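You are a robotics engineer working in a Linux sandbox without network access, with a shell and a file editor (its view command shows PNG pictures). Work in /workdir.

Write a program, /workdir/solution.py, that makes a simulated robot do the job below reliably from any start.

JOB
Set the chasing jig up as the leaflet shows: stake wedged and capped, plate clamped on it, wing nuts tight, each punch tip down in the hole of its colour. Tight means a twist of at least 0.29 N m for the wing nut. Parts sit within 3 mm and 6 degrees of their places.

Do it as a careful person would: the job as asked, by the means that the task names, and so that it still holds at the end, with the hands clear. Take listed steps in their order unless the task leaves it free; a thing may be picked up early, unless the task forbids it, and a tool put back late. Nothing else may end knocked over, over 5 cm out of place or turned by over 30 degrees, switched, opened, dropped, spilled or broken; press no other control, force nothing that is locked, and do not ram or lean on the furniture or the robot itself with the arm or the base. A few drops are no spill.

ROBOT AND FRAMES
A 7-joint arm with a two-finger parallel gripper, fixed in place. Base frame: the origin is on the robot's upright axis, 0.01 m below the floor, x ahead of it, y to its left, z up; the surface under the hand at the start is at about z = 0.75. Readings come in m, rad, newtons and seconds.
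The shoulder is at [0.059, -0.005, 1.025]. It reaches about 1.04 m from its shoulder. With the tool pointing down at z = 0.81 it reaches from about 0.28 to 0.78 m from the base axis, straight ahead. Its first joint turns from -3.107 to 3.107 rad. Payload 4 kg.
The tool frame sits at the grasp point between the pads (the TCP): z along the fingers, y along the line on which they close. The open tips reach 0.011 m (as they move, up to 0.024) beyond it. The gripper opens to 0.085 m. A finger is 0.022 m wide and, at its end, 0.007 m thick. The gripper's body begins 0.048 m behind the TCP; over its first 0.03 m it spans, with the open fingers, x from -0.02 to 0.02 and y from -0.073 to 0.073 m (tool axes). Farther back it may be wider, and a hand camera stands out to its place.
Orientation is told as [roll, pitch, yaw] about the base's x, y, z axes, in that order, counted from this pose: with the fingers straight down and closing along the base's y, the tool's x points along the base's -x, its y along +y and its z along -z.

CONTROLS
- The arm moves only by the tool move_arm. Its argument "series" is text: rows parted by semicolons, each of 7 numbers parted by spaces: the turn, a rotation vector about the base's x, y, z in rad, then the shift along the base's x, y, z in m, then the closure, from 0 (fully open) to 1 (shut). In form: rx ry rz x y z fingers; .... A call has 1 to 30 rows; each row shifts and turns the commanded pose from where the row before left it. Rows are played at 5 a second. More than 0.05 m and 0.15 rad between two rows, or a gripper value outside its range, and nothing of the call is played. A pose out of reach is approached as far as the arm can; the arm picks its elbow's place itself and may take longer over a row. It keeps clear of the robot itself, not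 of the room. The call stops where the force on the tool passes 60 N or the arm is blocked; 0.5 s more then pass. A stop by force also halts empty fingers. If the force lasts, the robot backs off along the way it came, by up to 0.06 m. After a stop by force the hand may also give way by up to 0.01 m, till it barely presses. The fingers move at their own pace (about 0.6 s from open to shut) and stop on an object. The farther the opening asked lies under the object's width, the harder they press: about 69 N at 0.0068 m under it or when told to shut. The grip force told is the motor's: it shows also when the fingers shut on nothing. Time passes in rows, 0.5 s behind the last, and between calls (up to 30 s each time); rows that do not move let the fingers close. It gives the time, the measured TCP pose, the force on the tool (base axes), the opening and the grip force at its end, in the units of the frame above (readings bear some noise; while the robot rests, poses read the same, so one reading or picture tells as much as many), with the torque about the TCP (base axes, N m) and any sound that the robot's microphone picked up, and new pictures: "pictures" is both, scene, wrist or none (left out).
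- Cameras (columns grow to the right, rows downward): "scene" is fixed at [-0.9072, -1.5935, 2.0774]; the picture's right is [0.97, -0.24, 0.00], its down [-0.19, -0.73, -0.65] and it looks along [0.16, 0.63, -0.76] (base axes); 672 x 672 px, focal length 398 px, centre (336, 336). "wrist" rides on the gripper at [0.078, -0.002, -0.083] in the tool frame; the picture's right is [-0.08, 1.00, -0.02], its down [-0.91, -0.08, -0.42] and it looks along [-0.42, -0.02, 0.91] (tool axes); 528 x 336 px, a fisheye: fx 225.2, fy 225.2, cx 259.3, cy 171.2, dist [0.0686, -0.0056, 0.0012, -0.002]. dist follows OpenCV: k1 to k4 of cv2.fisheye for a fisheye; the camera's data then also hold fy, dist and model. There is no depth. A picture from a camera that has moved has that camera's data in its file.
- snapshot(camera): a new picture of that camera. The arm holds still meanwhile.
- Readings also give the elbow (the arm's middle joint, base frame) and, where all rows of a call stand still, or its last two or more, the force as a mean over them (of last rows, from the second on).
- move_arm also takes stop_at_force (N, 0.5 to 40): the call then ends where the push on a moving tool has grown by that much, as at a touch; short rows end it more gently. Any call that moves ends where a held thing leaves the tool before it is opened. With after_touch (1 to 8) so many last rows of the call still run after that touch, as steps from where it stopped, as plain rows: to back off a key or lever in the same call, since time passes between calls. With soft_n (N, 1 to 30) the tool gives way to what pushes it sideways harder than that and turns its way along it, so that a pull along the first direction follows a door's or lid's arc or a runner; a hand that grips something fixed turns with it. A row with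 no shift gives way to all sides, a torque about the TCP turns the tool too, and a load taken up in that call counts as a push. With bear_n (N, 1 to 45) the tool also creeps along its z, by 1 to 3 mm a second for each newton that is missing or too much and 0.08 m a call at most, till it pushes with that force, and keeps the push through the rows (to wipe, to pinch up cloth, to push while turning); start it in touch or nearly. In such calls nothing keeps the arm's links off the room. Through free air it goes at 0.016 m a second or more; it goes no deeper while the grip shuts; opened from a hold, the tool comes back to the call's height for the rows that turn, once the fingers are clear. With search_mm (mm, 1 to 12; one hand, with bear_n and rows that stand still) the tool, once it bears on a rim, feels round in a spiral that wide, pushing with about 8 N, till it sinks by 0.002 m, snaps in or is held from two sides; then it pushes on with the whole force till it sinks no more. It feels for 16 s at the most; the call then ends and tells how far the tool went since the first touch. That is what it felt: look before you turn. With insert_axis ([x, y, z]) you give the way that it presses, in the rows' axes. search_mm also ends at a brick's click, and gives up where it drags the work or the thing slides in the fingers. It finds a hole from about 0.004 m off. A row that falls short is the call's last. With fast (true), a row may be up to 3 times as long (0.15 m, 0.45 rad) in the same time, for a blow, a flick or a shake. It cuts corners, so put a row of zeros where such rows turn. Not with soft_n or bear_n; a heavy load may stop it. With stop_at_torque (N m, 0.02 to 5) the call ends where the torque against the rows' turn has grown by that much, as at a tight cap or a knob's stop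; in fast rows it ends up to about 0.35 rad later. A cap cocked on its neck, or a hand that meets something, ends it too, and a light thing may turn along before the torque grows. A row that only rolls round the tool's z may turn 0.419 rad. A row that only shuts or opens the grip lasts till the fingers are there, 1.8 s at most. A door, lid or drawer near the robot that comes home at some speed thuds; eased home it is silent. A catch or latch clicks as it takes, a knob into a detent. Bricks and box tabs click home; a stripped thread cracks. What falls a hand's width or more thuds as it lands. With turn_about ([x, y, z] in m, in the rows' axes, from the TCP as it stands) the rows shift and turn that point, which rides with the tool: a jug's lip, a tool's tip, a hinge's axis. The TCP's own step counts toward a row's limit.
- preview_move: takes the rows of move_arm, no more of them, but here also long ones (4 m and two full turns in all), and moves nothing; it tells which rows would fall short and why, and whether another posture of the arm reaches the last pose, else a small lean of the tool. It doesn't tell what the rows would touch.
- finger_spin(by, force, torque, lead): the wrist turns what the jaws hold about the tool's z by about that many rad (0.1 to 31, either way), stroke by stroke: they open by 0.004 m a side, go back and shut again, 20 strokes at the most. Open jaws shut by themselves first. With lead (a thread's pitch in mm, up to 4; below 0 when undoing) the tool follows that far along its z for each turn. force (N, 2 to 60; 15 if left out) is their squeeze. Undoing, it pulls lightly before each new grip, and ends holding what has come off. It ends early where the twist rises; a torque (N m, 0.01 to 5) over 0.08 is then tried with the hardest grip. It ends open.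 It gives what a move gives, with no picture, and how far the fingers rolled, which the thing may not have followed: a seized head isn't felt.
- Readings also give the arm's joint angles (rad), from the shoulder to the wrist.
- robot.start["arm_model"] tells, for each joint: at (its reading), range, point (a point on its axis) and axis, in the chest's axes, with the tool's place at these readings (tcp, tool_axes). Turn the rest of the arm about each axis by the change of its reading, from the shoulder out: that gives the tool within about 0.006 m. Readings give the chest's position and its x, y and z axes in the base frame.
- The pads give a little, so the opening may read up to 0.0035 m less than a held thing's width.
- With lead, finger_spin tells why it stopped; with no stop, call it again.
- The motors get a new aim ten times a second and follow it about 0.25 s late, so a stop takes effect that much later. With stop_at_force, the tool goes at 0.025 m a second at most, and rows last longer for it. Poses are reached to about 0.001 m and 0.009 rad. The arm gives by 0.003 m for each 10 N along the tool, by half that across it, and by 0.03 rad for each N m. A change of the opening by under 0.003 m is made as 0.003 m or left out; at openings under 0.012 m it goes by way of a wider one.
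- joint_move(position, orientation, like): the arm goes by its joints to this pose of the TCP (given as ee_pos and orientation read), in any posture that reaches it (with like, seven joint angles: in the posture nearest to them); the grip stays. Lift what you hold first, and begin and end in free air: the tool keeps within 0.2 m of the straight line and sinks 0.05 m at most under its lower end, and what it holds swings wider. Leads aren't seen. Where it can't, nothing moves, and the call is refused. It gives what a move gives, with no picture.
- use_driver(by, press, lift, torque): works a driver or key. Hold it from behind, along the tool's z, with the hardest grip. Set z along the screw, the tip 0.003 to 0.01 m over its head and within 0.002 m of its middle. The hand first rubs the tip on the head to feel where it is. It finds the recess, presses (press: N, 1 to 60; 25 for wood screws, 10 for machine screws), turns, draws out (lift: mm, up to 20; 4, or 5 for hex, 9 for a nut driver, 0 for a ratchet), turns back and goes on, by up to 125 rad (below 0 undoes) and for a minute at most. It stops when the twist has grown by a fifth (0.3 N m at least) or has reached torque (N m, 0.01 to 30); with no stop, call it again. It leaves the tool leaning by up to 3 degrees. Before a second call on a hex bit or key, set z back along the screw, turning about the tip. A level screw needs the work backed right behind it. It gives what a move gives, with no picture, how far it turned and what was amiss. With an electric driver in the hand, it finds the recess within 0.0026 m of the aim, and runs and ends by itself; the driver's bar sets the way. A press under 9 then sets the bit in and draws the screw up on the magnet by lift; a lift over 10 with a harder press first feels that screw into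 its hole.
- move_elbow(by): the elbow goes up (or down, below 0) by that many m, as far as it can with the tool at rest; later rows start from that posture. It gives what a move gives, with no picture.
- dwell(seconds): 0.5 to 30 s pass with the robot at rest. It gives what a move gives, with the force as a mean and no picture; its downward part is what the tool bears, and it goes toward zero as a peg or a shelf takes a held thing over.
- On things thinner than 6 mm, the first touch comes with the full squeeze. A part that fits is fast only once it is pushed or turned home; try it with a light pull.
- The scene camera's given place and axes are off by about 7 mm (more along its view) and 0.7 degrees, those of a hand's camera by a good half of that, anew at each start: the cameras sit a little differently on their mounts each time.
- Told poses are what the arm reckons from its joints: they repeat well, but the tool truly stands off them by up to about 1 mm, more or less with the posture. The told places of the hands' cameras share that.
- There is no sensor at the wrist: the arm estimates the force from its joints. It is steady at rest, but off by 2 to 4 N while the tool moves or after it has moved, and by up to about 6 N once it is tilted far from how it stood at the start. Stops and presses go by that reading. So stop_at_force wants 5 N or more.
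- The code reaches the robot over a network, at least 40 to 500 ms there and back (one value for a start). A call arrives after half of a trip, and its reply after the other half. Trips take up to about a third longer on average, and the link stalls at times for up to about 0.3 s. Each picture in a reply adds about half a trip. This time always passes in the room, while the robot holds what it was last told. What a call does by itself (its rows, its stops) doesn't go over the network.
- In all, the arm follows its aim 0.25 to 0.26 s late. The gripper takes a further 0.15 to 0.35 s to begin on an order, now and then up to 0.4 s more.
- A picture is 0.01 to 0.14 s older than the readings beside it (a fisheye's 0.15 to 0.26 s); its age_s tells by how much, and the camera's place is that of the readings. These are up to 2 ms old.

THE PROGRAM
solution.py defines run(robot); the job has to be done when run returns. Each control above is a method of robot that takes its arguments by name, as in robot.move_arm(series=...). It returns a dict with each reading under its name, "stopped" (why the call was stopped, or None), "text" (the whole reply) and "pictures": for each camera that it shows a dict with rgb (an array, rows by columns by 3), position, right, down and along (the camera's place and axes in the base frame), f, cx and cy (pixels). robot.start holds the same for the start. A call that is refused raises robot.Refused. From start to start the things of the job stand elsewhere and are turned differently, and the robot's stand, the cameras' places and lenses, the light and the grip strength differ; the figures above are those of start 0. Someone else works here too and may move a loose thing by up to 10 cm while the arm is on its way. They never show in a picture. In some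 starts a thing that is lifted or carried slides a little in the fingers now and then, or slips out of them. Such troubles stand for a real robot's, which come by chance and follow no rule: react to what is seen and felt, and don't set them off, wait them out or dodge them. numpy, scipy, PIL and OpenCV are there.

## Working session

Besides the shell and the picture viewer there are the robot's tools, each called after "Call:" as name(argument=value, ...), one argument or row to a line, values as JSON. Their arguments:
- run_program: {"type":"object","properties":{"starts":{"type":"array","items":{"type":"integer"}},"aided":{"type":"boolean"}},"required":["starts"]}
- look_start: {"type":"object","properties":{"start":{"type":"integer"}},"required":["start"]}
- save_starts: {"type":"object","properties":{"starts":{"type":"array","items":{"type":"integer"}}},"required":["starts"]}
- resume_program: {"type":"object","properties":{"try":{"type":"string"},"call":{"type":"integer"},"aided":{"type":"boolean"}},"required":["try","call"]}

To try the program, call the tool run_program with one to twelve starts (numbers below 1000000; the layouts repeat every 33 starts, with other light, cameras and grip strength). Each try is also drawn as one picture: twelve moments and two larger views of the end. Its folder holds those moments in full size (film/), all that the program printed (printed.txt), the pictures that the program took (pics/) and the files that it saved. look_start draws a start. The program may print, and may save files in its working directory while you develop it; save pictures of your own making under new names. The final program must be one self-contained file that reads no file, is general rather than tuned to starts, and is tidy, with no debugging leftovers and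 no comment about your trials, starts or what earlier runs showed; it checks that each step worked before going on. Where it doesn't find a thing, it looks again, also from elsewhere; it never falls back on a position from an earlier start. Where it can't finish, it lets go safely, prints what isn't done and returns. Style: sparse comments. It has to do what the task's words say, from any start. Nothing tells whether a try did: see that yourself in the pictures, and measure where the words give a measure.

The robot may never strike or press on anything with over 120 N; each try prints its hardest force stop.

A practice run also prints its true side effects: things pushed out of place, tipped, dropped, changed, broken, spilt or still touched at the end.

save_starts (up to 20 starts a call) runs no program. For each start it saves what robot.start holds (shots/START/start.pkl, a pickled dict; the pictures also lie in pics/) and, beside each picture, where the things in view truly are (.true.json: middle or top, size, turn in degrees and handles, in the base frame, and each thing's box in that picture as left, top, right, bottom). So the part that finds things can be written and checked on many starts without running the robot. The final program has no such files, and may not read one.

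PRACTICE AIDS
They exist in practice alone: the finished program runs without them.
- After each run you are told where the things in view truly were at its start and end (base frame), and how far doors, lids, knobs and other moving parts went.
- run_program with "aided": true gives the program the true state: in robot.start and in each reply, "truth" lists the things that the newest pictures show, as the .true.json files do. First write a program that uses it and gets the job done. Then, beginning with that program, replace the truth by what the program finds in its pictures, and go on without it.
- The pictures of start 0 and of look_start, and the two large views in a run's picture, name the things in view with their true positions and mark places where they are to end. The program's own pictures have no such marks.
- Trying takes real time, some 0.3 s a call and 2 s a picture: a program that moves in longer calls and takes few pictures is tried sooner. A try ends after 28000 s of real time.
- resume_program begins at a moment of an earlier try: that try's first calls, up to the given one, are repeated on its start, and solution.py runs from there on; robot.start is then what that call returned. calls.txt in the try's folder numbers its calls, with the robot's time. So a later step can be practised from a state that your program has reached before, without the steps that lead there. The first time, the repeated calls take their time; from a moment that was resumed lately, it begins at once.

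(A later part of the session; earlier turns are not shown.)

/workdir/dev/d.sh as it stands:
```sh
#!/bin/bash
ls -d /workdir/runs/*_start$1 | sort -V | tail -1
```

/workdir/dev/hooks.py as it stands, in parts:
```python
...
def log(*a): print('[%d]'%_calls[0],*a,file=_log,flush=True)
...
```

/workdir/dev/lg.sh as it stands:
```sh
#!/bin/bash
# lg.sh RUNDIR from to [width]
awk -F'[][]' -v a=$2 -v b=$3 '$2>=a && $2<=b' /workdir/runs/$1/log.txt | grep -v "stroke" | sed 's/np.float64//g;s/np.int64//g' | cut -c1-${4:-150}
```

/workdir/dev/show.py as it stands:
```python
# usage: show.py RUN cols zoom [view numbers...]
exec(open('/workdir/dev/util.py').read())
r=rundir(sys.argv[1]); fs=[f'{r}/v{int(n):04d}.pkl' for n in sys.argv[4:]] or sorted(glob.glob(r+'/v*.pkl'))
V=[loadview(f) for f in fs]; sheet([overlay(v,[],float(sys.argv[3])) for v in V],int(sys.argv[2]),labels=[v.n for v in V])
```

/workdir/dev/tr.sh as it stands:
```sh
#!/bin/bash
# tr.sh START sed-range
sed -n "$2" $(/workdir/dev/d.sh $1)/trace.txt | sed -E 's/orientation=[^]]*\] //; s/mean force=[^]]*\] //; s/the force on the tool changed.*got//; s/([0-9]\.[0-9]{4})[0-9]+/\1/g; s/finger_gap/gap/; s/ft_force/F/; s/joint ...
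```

```bash
cd /workdir; cat > dev/drops.py <<'E'
import re,glob,sys,collections
C=collections.defaultdict(list)
for d in sorted(glob.glob('/workdir/runs/*')):
    if int(d.split('/')[-1][:3])<int(sys.argv[1]): continue
    try: L=open(d+'/log.txt').read().splitlines()
    except: continue
    rest=None
    for i,l in enumerate(L):
        m=re.search(r'(slant|sighted).* rest (\S+)',l)
        if m: rest=m.group(2)
        m=re.search(r'gripped (.*?) (-?[\d.]+) ([\d.]+) lean (\d+)',l)
        if m and float(m.group(2))>-3.6:
            nxt=[]
            for x in L[i+1:i+9]:
                if 'gripped' in x or '=====' in x: break
                nxt.append(x)
            nxt=' '.join(nxt); touch='touch' in L[i-1]
            key=(m.group(1),'touch' if touch else ('lying' if m.group(1)=='wing nut' and rest and not rest.startswith('0') else ''))
            C[key].append('DROPPED' in nxt)
            if touch or 'DROPPED' in nxt: print(d[14:],key,rest,m.groups()[1:],L[i-1][6:30] if touch else '','DROP' if 'DROPPED' in nxt else '')
        if 'SLID' in l and 'punch' not in L[i-1]: print('    ',d[14:],L[i-1][:125],l[13:40])
for k,v in C.items(): print(k,sum(v),len(v))
E
python3 dev/drops.py 29
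```

```text
     029_start1 [102] reseat wedge 0.66 0.9 [-1.4 -0.3 -6.4] [-0.1 -0.9 -0.4] | err [-0.6 -1.8  4.5] yaw 0.2 tilt 1  gap 0.0  | err [-2.  -2.1 -1.9] yaw
     029_start1 [188] reseat dog 0.73 0.87 [-1.3 -1.1 -1. ] [ 0.  -1.9  0.1] | err [ 0.7 -0.   1. ] yaw 0.4 tilt 1  gap 0.0  | err [-0.6 -1.1  0. ] yaw
     029_start1 [232] reseat dog 0.81 0.96 [-0.   0.7 -0.4] [ 0.  -2.   0.1] | err [ 0.1 -0.5 -0.3] yaw 0.1 tilt 0  gap 0.0  | err [ 0.1  0.1 -0.7] yaw
     029_start1 [606] reseat wing nut 0.25 0.6 [-0.7 -1.1  1.9] [  0.1 -17.4  -0.1] | err [-1.8 -0.2 -0.3] yaw -0.0 tilt 46  gap 0.0  | err [-2.5 -1.3  1.5] yaw
     029_start1 [632] reseat wing nut 0.31 0.74 [ 0.3 -0.1 -2. ] [-0.1 26.7 -0. ] | err [-0.8  0.4  0.8] yaw 0.0 tilt 121  gap 0.0  | err [-0.5  0.3 -1.2] yaw
     029_start1 [652] reseat wing nut 0.67 0.78 [-0.1  0.3 -0. ] [-0.1  1.9  0.1] | err [-0.5  1.3  1.2] yaw -0.9 tilt 121  gap 0.0  | err [-0.6  1.5  1.2] yaw
     029_start1 [751] reseat wing nut 0.5 0.62 [0.2 0.3 0.5] [-0.1 -3.4 -0. ] | err [-1.6 -1.2  0.9] yaw -2.2 tilt 120  gap 0.0  | err [-1.3 -0.9  1.4] yaw
     029_start1 [771] reseat wing nut 0.51 0.75 [ 0.1  2.2 -0.8] [-0.1 15.3  0.2] | err [-0.8 -0.8  1.9] yaw -3.4 tilt 121  gap 0.0  | err [-0.7  1.4  1.2] yaw
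029_start1 ('wing nut', 'touch') None ('0.5', '90.7', '0') touch -2.7 [1.  0.7 1.9] 
     029_start1 [792] reseat wing nut 0.32 0.55 [-0.2  2.5 -9.6] [0.1 3.3 0.1] | err [-0.3 -0.4  2.5] yaw 6.5 tilt 120  gap 0.0  | err [-0.5  2.  -7.1] yaw
     029_start3 [56] reseat stake 0.39 0.83 [-0.2  0.  -2.5] [ 0.2 -0.6 -0.3] | err [-0.3  1.  -1.2] yaw -0.6 tilt 0  gap 0.0 | err [-0.4  1.  -3.6] yaw 
     029_start3 [196] reseat dog 0.81 0.92 [ 0.9 -0.1 -0.9] [-0.  -1.3  0. ] | err [-0.7  0.7 -0. ] yaw -0.5 tilt 0  gap 0.0  | err [ 0.2  0.5 -0.9] yaw
     029_start3 [218] reseat dog 0.72 0.93 [-0.4  1.2 -1. ] [-0.  -2.3  0.1] | err [ 0.2 -0.5  0.4] yaw -0.2 tilt 0  gap 0.0  | err [-0.2  0.6 -0.7] yaw
     029_start3 [242] reseat wing nut 0.29 0.53 [-0.8  1.3 -4.3] [-0.1  8.3  0.1] | err [ 0.3 -0.8 -2.8] yaw 2.4 tilt 15  gap 0.0  | err [-0.5  0.5 -7. ] yaw
029_start3 ('wing nut', 'touch') None ('1.1', '48.5', '60') touch -1.7 [ 0.9 -0.7  0 
029_start3 ('wing nut', 'touch') None ('1.7', '48.8', '60') touch -1.0 [-1.   0.3  0 
     029_start3 [431] reseat wing nut 0.37 0.49 [-0.6  0.6 -0.7] [-0.  -4.9 -0.1] | err [ 1.1 -0.2 -0.8] yaw -1.9 tilt 0  gap 0.0  | err [ 0.5  0.5 -1.5] yaw
     029_start3 [449] reseat wing nut 0.38 0.62 [-0.2  0.2 -5.3] [-0.1  2.5  0. ] | err [-0.5  0.5  1. ] yaw -0.1 tilt 5  gap 0.0  | err [-0.7  0.7 -4.3] yaw
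029_start3 ('wing nut', 'touch') None ('1.4', '48.7', '0') touch -1.7 [-0.6 -2.2  1 
     029_start3 [584] reseat wing nut 0.57 0.74 [-0.1 -1.7 -2.8] [-0.1  4.5  0.2] | err [0.2 1.5 1.6] yaw 0.2 tilt 90  gap 0.0  | err [ 0.2 -0.2 -1.3] yaw
029_start3 ('wing nut', 'touch') None ('0.2', '48.2', '20') touch -1.9 [ 0.2 -1.1  1 DROP
029_start3 ('wing nut', 'touch') None ('1.3', '48.7', '60') touch -1.5 [ 0.2 -1.1 -0 
     029_start3 [663] reseat wing nut 0.64 0.75 [-0.9  0.7  1.3] [ 0.1  2.6 -0. ] | err [ 0.3  0.2 -1.4] yaw -1.4 tilt 1  gap 0.0  | err [-0.6  0.9 -0.2] yaw
     029_start7 [326] reseat dog 0.68 0.87 [-0.2  1.   2.2] [-0.   0.6 -0.1] | err [0.  0.5 0.1] yaw -0.6 tilt 0  gap 0.0  | err [-0.2  1.6  2.3] yaw
029_start7 ('wing nut', 'touch') None ('1.4', '66.0', '50') touch -1.2 [-3.1  1.1  2 
030_start49 ('wing nut', 'touch') 90/-17 ('1.1', '48.2', '60') touch -1.2 [ 2.8  2.6 -0 
030_start49 ('wing nut', 'touch') 90/16 ('1.0', '45.0', '50') touch -1.6 [-1.3  2.3  1 
     030_start5 [80] reseat wedge 1.41 1.82 [-0.4 -0.2 -4.3] [ 0.  -4.5  0.1] | err [-1.2  0.2  3.5] yaw -0.4 tilt 4  gap -0.5 | err [-1.6 -0.  -0.8] yaw 
     030_start5 [112] reseat cap 0.73 1.86 [-0.  -0.5  3.3] [-0.   0.5 -0. ] | err [-0.3 -1.1 -4.6] yaw 32.7 tilt 1  gap 0.0  | err [-0.4 -1.6 -1.2] yaw
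     034_start5 [115] reseat wing nut 1.21 1.65 [ 0.3 -0.7 -1.7] [-0.  -4.7 -0. ] | err [ 1.1 -0.3  0.2] yaw 0.3 tilt 84  gap 0.0  | err [ 1.4 -1.  -1.5] yaw
035_start5 ('wing nut', 'touch') 90/-16 ('1.2', '68.3', '0') ouch -1.2 [-0.4  0.9  1. 
036_start39 ('dog', '') 0/0 ('0.1', '73.8', '0')  DROP
     036_start39 [224] reseat dog 1.09 1.57 [-0.   0.2 -3.6] [-0.   4.1  0. ] | err [ 0.2 -0.9  4. ] yaw 0.2 tilt 3  gap 0.0  | err [ 0.2 -0.7  0.4] yaw
     036_start39 [246] reseat dog 1.26 1.57 [-0.2 -0.1 -3.1] [-0.   0.8  0. ] | err [ 1.1 -0.3  4. ] yaw 0.5 tilt 1  gap 0.0  | err [ 0.9 -0.4  1. ] yaw
036_start39 ('wing nut', 'lying') 90/1 ('-0.0', '73.8', '40')  DROP
036_start40 ('wing nut', 'touch') 90/-16 ('1.0', '55.2', '60') touch -1.8 [0.3 1.  0.6] 
036_start41 ('wing nut', 'touch') 90/17 ('1.1', '78.9', '10') touch -2.6 [0.8 0.6 2.1] 
036_start44 ('wing nut', 'touch') 90/-17 ('0.9', '31.8', '10') touch -2.7 [ 0.1 -0.3  2 
036_start52 ('wing nut', 'touch') 90/-17 ('1.4', '64.8', '10') touch -1.7 [-0.8 -0.9  1 
036_start54 ('wing nut', 'touch') 90/16 ('1.1', '61.6', '10') touch -2.0 [-1.4  0.7  0 
     039_start100 [82] reseat wedge 1.22 1.95 [ 0.1 -0.3 -8.1] [ 0.  -3.9  0. ] | err [ 0.7  0.9 13.1] yaw -0.4 tilt 4  gap 0.0 | err [0.8 0.5 5. ] yaw -0.
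     039_start100 [104] reseat wedge 1.02 1.72 [ -0.6  -0.9 -14.6] [-0.  -7.1  0.3] | err [-4.5 -4.1 14.4] yaw -0.4 tilt 9  gap 0.0  | err [-5.  -5.  -0.2] yaw
039_start100 ('wing nut', 'touch') 90/16 ('0.8', '66.6', '50') touch -0.9 [ 1.5 -1.1  0 DROP
039_start100 ('wing nut', 'touch') 90/-16 ('0.4', '66.7', '10') touch -1.6 [-0.2  0.4  2 
039_start102 ('wing nut', 'touch') 90/17 ('1.4', '56.2', '60') touch -1.0 [0.7 0.  1.5] 
     039_start103 [191] reseat dog 0.72 1.57 [ 0.2 -0.3 -4.1] [-0.  3. -0.] | err [-0.1 -0.4  5. ] yaw 0.8 tilt 3  gap 0.0  | err [ 0.1 -0.7  0.9] yaw
039_start103 ('wing nut', 'touch') 90/-17 ('1.4', '74.8', '50') touch -1.7 [ 0.   0.3 -1 
039_start103 ('wing nut', 'lying') 90/0 ('0.2', '74.6', '20')  DROP
039_start103 ('wing nut', 'touch') 90/-17 ('1.4', '75.1', '10') touch -2.0 [ 1.4 -0.3  0 
     039_start104 [57] reseat stake 0.8 1.61 [ 0.2  0.2 -5.2] [-0.   0.3  0.1] | err [-0.2 -0.1  4.4] yaw 2.5 tilt 0  gap 0.0 | err [-0.   0.1 -0.9] yaw 
039_start104 ('wing nut', 'touch') 90/17 ('1.2', '37.7', '10') touch -1.7 [-2.6  0.1  1 
039_start108 ('wing nut', 'touch') 90/-16 ('1.1', '32.8', '10') touch -1.5 [-0.5 -3.   0 
     039_start109 [50] reseat stake 1.06 1.31 [ 1.1 -0.7 -2.3] [0.3 3.6 0. ] | err [-0.4  0.3  0.7] yaw -7.7 tilt 3  gap -0.5 | err [ 0.7 -0.4 -1.6] yaw 
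039_start109 ('wing nut', 'touch') 90/-16 ('1.3', '67.6', '50') touch -1.3 [-0.7 -0.6  1 
039_start109 ('wing nut', 'lying') 90/-1 ('-0.0', '67.2', '50')  DROP
039_start109 ('wing nut', 'touch') 90/18 ('1.6', '67.3', '50') touch -1.2 [-0.8  1.7 -1 DROP
039_start111 ('wing nut', 'touch') 90/17 ('0.9', '37.2', '10') touch -1.7 [-1.  -0.6  2 
045_start109 ('wing nut', 'touch') 90/-17 ('1.4', '67.8', '50') touch -1.5 [-0.3 -0.8 -0 
     045_start109 [497] reseat wing nut 1.07 1.49 [-0.2  0.3 -3. ] [-0.  -0.8 -0. ] | err [0.9 0.5 1.4] yaw -0.1 tilt 1  gap 0.0  | err [ 0.7  0.8 -1.6] yaw
045_start116 ('wing nut', 'touch') 90/-16 ('0.9', '83.4', '10') touch -2.1 [-0.3 -0.1  0 
045_start116 ('wing nut', 'touch') 90/16 ('1.2', '83.6', '60') touch -1.4 [ 1.2 -0.9  1 
045_start116 ('wing nut', 'touch') 90/-16 ('0.8', '83.7', '50') touch -1.9 [ 2.7 -0.2  2 
045_start117 ('wing nut', 'touch') 90/16 ('1.2', '36.7', '40') touch -1.7 [ 0.  -1.2  2 
     045_start119 [232] reseat dog 1.39 1.49 [ 0.   0.3 -2.3] [ 0.  -1.3  0. ] | err [-0.2 -0.6  3.5] yaw 0.7 tilt 3  gap 0.0  | err [-0.1 -0.3  1.2] yaw
045_start119 ('wing nut', 'touch') 90/-16 ('1.1', '31.1', '60') touch -2.5 [ 0.1 -0.3  1 
047_start113 ('wing nut', 'touch') 90/17 ('-3.1', '80.7', '0') touch -2.4 [0.  0.5 0. ] 
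047_start113 ('wing nut', 'touch') 90/18 ('1.7', '84.0', '10') touch -2.6 [0.  1.  0.2] 
048_start122 ('wedge', '') 0/0 ('0.2', '61.1', '0')  DROP
048_start123 ('wing nut', 'touch') 90/17 ('1.5', '82.3', '60') touch -1.6 [-2.7 -1.2  0 
048_start125 ('wing nut', 'touch') 90/17 ('1.1', '41.5', '50') touch -1.9 [ 0.7 -1.4 -2 
048_start125 ('wing nut', 'touch') 90/-17 ('1.0', '42.2', '50') touch -1.3 [-1.5 -0.5  0 DROP
048_start127 ('wing nut', 'touch') 90/-17 ('0.9', '52.1', '50') touch -1.3 [0.7 0.2 3.9] DROP
048_start128 ('wing nut', 'touch') 90/17 ('1.4', '83.5', '10') touch -1.8 [0.3 1.  1.8] 
048_start130 ('wing nut', 'touch') 90/17 ('1.2', '93.2', '10') touch -2.4 [ 3.1 -0.8  0 
     048_start131 [113] reseat cap 0.95 1.8 [ 0.  -0.4 -4.7] [ 0.  -1.5  0. ] | err [ 0.3 -0.4  4. ] yaw -31.0 tilt 1  gap 0.0  | err [ 0.3 -0.8 -0.7] yaw
     048_start131 [194] reseat dog 1.36 1.68 [ 0.  -0.2 -3.1] [-0.   2.2 -0. ] | err [0.4 0.1 2.5] yaw -0.6 tilt 3  gap 0.2  | err [ 0.4 -0.1 -0.6] yaw
048_start131 ('wing nut', 'touch') 90/17 ('1.3', '51.0', '50') touch -1.7 [0.8 2.1 1. ] 
('stake', '') 0 41
('wedge', '') 1 45
('cap', '') 0 35
('plate', '') 0 46
('dog', '') 1 109
('wing nut', '') 0 124
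('wing nut', 'touch') 5 40
('punch', '') 0 138
('wing nut', 'lying') 3 100
```

```bash
cd /workdir; dev/lg.sh 048_start123 676 790 | head -60; dev/lg.sh 048_start124 33 50;  dev/lg.sh 048_start126 120 165; python3 dev/show.py 48_124 2 1.3 35 41 2>&1 | tail -1; ls runs/048_start124/v00[34]*
```

```text
[679] punch 1.03 0 | err [-0.8  0.6  0.2] yaw 20.3 tilt 0 red
[679] plan punch 0.0
[682] hover punch 0.97 [-0.3  0.   0. ] | err [-1.   0.6  0.2] yaw 18.7 tilt 0 red
[684] gripped punch 0.7 81.4 lean 0
[690] reseat punch 0.84 1.09 [-0.  -1.1 -9. ] [ 0.   1.2 -0. ] | err [-0.4  0.3 13.2] yaw 15.3 tilt 1 red gap 0.3
[690] jig shift [ 0.1 -0.5  0. ] 0.83
[694] pressed 14.6 [-0.5  0.4 14.6] [-1.5 -0.6 -1.8]
[696] searched 14.3 [-0.1  1.9 14.3] [-1.7 -3.6 -1.5]
[698] reseat punch 0.86 1.06 [ 0.2 -2.5 -8.8] [0.1 3.1 0. ] | err [-1.2  1.8 13.3] yaw 15.4 tilt 2 red gap 0.3
[698]    SLID | err [-1.  -0.6  4.5] yaw 15.4 tilt 2 red
[698] jig shift [ 0.1 -0.5  0. ] 0.87
[702] pressed 5.2 [-0.1 -0.4  5.2] [-2.  -1.9 -1.3]
[704] searched 5.2 [-2.3  1.4  5.2] [-1.  -1.4 -1. ]
[706] reseat punch 0.98 1.13 [ 0.2 -2.3 -8.1] [ 0.1  2.9 -0.1] | err [-1.3  2.8 13.5] yaw 14.8 tilt 2 red gap 0.3
[706] jig shift [ 0.  -0.6  0. ] 0.83
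[710] pressed 14.2 [-0.4  0.1 14.2] [-0.6  0.7 -1.7]
[712] searched 14.2 [-0.3  0.6 14.2] [-1.4 -1.1 -1.4]
[713] TROUBLE the punch did not go in
[719] reseat punch 0.91 1.19 [  0.   -1.2 -11.3] [-0.1  1.5 -0. ] | err [ 0.1 -0.7 15.4] yaw 15.2 tilt 1 red gap 0.3
[719]    SLID | err [ 0.2 -1.9  4. ] yaw 15.2 tilt 1 red
[719] jig shift [ 0.4 -0.  -0. ] 0.64
[723] pressed 4.2 [-0.1 -1.7  4.2] [-0.5 -3.  -3.2]
[725] searched 4.1 [1.  0.6 4.1] [-5.7 -3.1 13.1]
[727] reseat punch 1.0 1.26 [ -0.2  -3.4 -11.5] [-0.4  4.5  0. ] | err [ 0.2  0.5 14.9] yaw 15.3 tilt 1 red gap 0.3
[727]    SLID | err [ 0.  -2.9  3.4] yaw 15.3 tilt 1 red
[727] jig shift [ 0.5 -0.  -0. ] 0.61
[730] pressed 52.6 [ 0.6  0.8 52.6] [-2.3 -0.5 -0.5]
[732] searched 3.8 [ 0.1 -2.4  3.8] [-4.3 -1.4  6.3]
[734] reseat punch 1.04 1.33 [ -0.1  -1.3 -13.2] [-0.2  0.6 -0.1] | err [-0.   0.1 15.4] yaw 15.5 tilt 3 red gap 0.3
[734] jig shift [ 0.4  0.2 -0. ] 0.65
[738] pressed 15.4 [ 0.6 -0.4 15.4] [-1.   1.  -0.7]
[740] searched 15.4 [ 2.4  2.2 15.4] [-2.3 -1.9 -0.6]
[741] TROUBLE the punch did not go in
[746] reseat punch 1.0 1.24 [  0.1  -2.8 -11.6] [-0.2  3.7  0. ] | err [ 0.   0.6 15.2] yaw 15.3 tilt 1 red gap 0.3
[746] jig shift [ 0.6  0.2 -0. ] 0.63
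[750] pressed 15.4 [ 0.1  0.7 15.4] [-2.1 -1.  -0.4]
[752] searched 15.2 [ 1.5  2.9 15.2] [-1.7 -2.3 -1.7]
[754] reseat punch 0.96 1.34 [ -0.5  -1.9 -13.3] [-0.4  2.1  0. ] | err [ 1.1  0.3 14.5] yaw 15.2 tilt 1 red gap 0.3
[754]    SLID | err [ 0.6 -1.6  1.2] yaw 15.2 tilt 1 red
[754] jig shift [ 0.3  0.  -0. ] 0.63
[757] pressed 1.9 [-0.1 -0.8  1.9] [-3.1 -1.8  3.7]
[761] punch 1.07 0 | err [-0.1 -0.2  0.2] yaw 20.5 tilt 2 red
[761] plan punch 0.0
[765] hover punch 0.97 [ 0.2 -0.6 -0. ] | err [ 0.  -0.8  0.2] yaw 21.9 tilt 2 red
[767] gripped punch 0.7 81.3 lean 0
[773] reseat punch 1.18 1.21 [-0.1 -0.1  3.1] [-0.1  0.9 -0. ] | err [ 0.2 -0.8 18.4] yaw 30.0 tilt 2 red gap 0.3
[773] jig shift [ 0.1 -0.5  0. ] 0.86
[777] pressed 18.8 [ 0.2 -0.3 18.8] [-1.1 -0.1 -1.9]
[779] searched 18.7 [ 1.   2.  18.7] [-1.2 -0.1 -2.3]
[781] reseat punch 1.04 1.23 [ -0.4  -3.2 -14.8] [-0.2  3.2  0. ] | err [ 0.6  1.6 18.5] yaw 30.1 tilt 1 red gap 0.3
[781]    SLID | err [ 0.2 -1.6  3.6] yaw 30.2 tilt 1 red
[781] jig shift [ 0.2 -0.6  0. ] 0.87
[785] pressed 4.0 [ 0.5 -0.6  4. ] [-1.2 -0.4 -1.8]
[787] searched 3.9 [1.6 1.3 3.9] [-3.  -2.1 -1.2]
[789] reseat punch 0.83 1.03 [ -0.4  -4.1 -10.9] [-0.3  4.9  0. ] | err [ 0.6  3.1 18. ] yaw 30.0 tilt 1 red gap 0.3
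[789] jig shift [ 0.3 -0.5  0. ] 0.85
[33] stock [('punch stand', (1.15)), ('punch', None), ('punch', None), ('punch', (1)), ('punch', (2)), ('plate', (1.1)), ('keeper', (1.04)), ('cap', (
[33] ===== 2 set the stake t 78.5 cpu 59
[35] TROUBLE the stake is not where it was
[37] sighted stake 0.16 0.87 rest 74/-1 0 | err [-0.9 -0.   0.4] yaw -0.3 tilt 73 
[39] sighted stake 0.04 0.92 rest 74/0 0 | err [-0.7  0.1  0.5] yaw 0.2 tilt 73 
[41] sighted stake 0.04 0.92 rest 74/0 0 | err [-0.7  0.1  0.5] yaw 0.2 tilt 73 
[47] REFUSED, then True [ 0.9   0.92 -0.    1.16  0.79  1.1   1.33] [ 0.34  0.8  -0.    1.3  -0.6   0.82 -1.81]
[49]   slant rest 73/0 | err [-0.4 -0.   0.4] yaw 0.1 tilt 73 
[49] plan stake inf
[49] TROUBLE the stake can't be taken where it lies
[122] gripped plate 0.8 31.0 lean 48
[128] REFUSED, then False [1.68 0.92 0.03 0.6  0.73 2.05 2.74] [ 0.82  0.89 -0.12  0.85 -0.06  1.94  1.62]
[128] no way True None
[128] TROUBLE the way was not free
[137] sighted plate 0.04 1.25 rest 0/0 0 | err [0.7 0.7 0.8] yaw -32.0 tilt 0 
[137] plan plate 3.97
[140] hover plate 0.93 [-0.8  1.1 -0. ] | err [-0.2  1.8  0.8] yaw -31.8 tilt 0 
[142] gripped plate 0.3 30.0 lean 49
[148] REFUSED, then False [ 1.66  0.92 -0.01  0.61  0.76  2.05 -0.41] [ 0.83  0.88 -0.07  0.85 -0.09  1.97 -1.5 ]
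[148] no way True None
[148] TROUBLE the way was not free
[157] sighted plate 0.04 1.27 rest 0/0 0 | err [0.1 0.5 0.8] yaw -32.0 tilt 0 
[157] plan plate 4.09
[160] hover plate 1.1 [-1.7  0.1  0. ] | err [-1.6  0.6  0.8] yaw -32.0 tilt 0 
[163] gripped plate 0.1 29.6 lean 48
runs/048_start124/v0031.pkl
runs/048_start124/v0033.pkl
runs/048_start124/v0035.pkl
runs/048_start124/v0037.pkl
runs/048_start124/v0039.pkl
runs/048_start124/v0041.pkl
runs/048_start124/v0043.pkl
runs/048_start124/v0049.pkl
```

```bash
cd /workdir; dev/tr.sh 126 '122,129p' 380; dev/tr.sh 126 '163,174p' 330; dev/lg.sh 048_start123 790 900 | grep -E "TROUBLE|DROP|sighted|stock|plan|detour|gripped" | head -24; python3 dev/show.py 48_124 3 1.2 35 41 49
```

```text
122 move_arm {'n': 1, 'd': [0.0, 0.0, 0.0], 'g': 0.0} -> ee_pos=[0.1925, 0.5311, 0.7739] F=[0.3, -0.8, 1.4] torque=[-0.25, -0.37, 0.14] gap=0.0048 g=31.0 q=[1.588, 1.243, -0.22, 0.974, 0.833, 1.6, 2.192] joints allow=[3.84, -0.873]
123 move_arm {'n': 3, 'd': [0.0, 0.0, 15.0], 'g': 0.0} -> ee_pos=[0.1919, 0.5311, 0.7876] F=[0.3, 0.8, 0.2] torque=[-0.38, -0.52, -0.01] gap=0.0041 g=28.8 q=[1.587, 1.222, -0.225, 0.977, 0.831, 1.616, 2.208] joints allow=[3.665, -0.873]
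124 move_arm {'n': 30, 'd': [0.0, 0.0, 176.5], 'g': 0.0} -> ee_pos=[0.1924, 0.531, 0.9644] F=[-0.2, 0.5, -3.1] torque=[-0.28, -0.18, -0.05] gap=0.002 g=27.3 q=[1.585, 0.988, -0.241, 0.883, 0.829, 1.862, 2.416] joints allow=[4.363, -0.698]
125 move_arm {'n': 21, 'd': [0.0, 0.0, 123.5], 'g': 0.0} -> ee_pos=[0.1922, 0.5313, 1.0882] F=[1.2, -0.1, -2.9] torque=[-0.22, -0.06, 0.12] gap=0.0024 g=27.7 q=[1.682, 0.92, 0.031, 0.602, 0.73, 2.049, 2.737] joints allow=[5.061, -0.175]
126 joint_move REFUSED it found no way there; nothing moved
127 move_arm {'stop_at_force': 15, 'n': 10, 'd': [69.5, -45.1, -55.1], 'g': 0.0} -> ee_pos=[0.262, 0.4862, 1.0332] F=[-1.3, -0.2, -1.7] torque=[-0.14, -0.13, 0.04] gap=0.0024 g=27.3 q=[1.424, 0.916, 0.002, 0.661, 0.482, 2.025, 2.417] joints allow=[5.934, -0.698]
128 joint_move REFUSED it found no way there; nothing moved
129 move_arm {'n': 3, 'd': [0.0, 0.0, 0.0], 'g': 0.0} -> ee_pos=[0.2619, 0.4864, 1.0327] F=[-0.7, 0.1, -1.9] torque=[-0.14, -0.02, 0.0] gap=0.0024 g=27.8 q=[1.424, 0.916, 0.002, 0.663, 0.483, 2.023, 2.416] joints allow=[5.934, -0.698]
163 move_arm {'n': 1, 'd': [0.0, 0.0, 0.0], 'g': 0.0} -> ee_pos=[0.2001, 0.529, 0.7744] F=[0.6, 0.0, 0.4] torque=[-0.2, -0.35, -0.03] gap=0.0041 g=29.6 q=[1.573, 1.237, -0.223, 0.984, 0.838, 1.595, 2.199] joints allow=[3.84, -0.873]
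164 move_arm {'n': 3, 'd': [0.0, 0.0, 15.0], 'g': 0.0} -> ee_pos=[0.2004, 0.5288, 0.7899] F=[-0.2, -0.6, -0.2] torque=[-0.27, -0.3, 0.15] gap=0.0032 g=28.0 q=[1.569, 1.213, -0.229, 0.99, 0.836, 1.613, 2.213] joints allow=[3.84, -0.873]
165 move_arm {'n': 30, 'd': [0.0, 0.0, 174.2], 'g': 0.0} -> ee_pos=[0.2009, 0.5284, 0.9636] F=[0.2, 0.6, -4.1] torque=[-0.46, -0.18, -0.08] gap=0.002 g=27.5 q=[1.566, 0.979, -0.248, 0.902, 0.831, 1.85, 2.419] joints allow=[4.363, -0.698]
166 move_arm {'n': 1, 'd': [0.0, 0.0, 5.8], 'g': 0.0} -> ee_pos=[0.2007, 0.5281, 0.9688] F=[-0.2, 0.5, -3.6] torque=[-0.34, -0.12, -0.02] gap=0.002 g=27.6 q=[1.566, 0.976, -0.248, 0.894, 0.833, 1.859, 2.428] joints allow=[4.363, -0.698]
167 joint_move {'position': [0.3092, 0.4517, 0.9865], 'orientation': [-1.1885, -0.1192, 1.3271], 'like': [1.5005, 0.7759, -0.2192, 1.6130, 1.2167, 1.5845, 2.1290]} -> ee_pos=[0.3091, 0.4519, 0.9867] F=[0.2, 0.5, -3.0] torque=[-0.28, -0.05, 0.05] gap=0.002 g=26.8 q=[1.499, 0.782, -0.218, 1.602, 1.216, 1.587, 2.138]
168 joint_move {'position': [0.3464, 0.3363, 0.9686], 'orientation': [-1.2219, -0.0001, 1.6908], 'like': [1.4351, 0.5759, -0.1905, 2.3321, 1.6004, 1.3100, 1.8300]} -> ee_pos=[0.346, 0.3363, 0.9678] F=[1.1, 0.5, -1.9] torque=[-0.09, 0.27, 0.26] gap=0.002 g=27.3 q=[1.421, 0.586, -0.208, 2.321, 1.6, 1.323, 1.831]
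169 move_arm {'n': 1, 'd': [0.0, 0.0, -42.9], 'g': 0.0} -> ee_pos=[0.3467, 0.3367, 0.9252] F=[-1.1, 1.9, -4.2] torque=[-0.07, -0.39, -0.01] gap=0.0024 g=27.7 q=[1.433, 0.73, -0.194, 2.335, 1.658, 1.346, 1.674] joints allow=[4.712, -1.396]
170 move_arm {'pictures': 'wrist', 'n': 1, 'd': [0.0, 0.0, 0.0], 'g': 0.0} -> ee_pos=[0.3466, 0.3368, 0.9255] F=[0.1, 1.9, -3.5] torque=[-0.08, -0.15, 0.03] gap=0.0024 g=27.2 q=[1.431, 0.726, -0.195, 2.334, 1.656, 1.344, 1.677] joints allow=[4.712, -1.396]
171 move_arm {'stop_at_force': 6, 'n': 17, 'd': [0.0, 0.0, -50.0], 'g': 0.0} -> ee_pos=[0.3463, 0.3371, 0.8764] F=[-0.1, -0.3, -1.0] torque=[0.1, -0.27, 0.21] gap=0.002 g=27.6 q=[1.445, 0.892, -0.178, 2.325, 1.71, 1.374, 1.52] joints allow=[4.538, -1.571]
172 move_arm {'n': 1, 'd': [0.0, 0.0, 0.0], 'g': 13.0} -> ee_pos=[0.3464, 0.3371, 0.8765] F=[0.5, -1.1, -1.8] torque=[0.0, -0.25, 0.44] gap=0.0127 g=0.1 q=[1.44, 0.883, -0.18, 2.325, 1.71, 1.365, 1.531] joints allow=[4.538, -1.571]
173 move_arm {'n': 6, 'd': [-23.3, -2.8, 8.5], 'g': 13.0} -> ee_pos=[0.3225, 0.3341, 0.8847] F=[1.0, 0.0, -0.6] torque=[-0.03, -0.16, 0.26] gap=0.0127 g=0.1 q=[1.494, 0.86, -0.216, 2.334, 1.63, 1.384, 1.538] joints allow=[4.538, -1.396]
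174 move_arm {'n': 3, 'd': [0.0, 0.0, 40.0], 'g': 13.0} -> ee_pos=[0.3231, 0.3335, 0.9246] F=[0.0, 0.7, -3.2] torque=[0.02, -0.51, -0.06] gap=0.0127 g=0.1 q=[1.477, 0.728, -0.237, 2.34, 1.587, 1.372, 1.665] joints allow=[4.712, -1.396]
[796] TROUBLE the punch did not go in
[825] TROUBLE the punch did not go in
[852] TROUBLE the punch did not go in
[880] TROUBLE the punch did not go in
```

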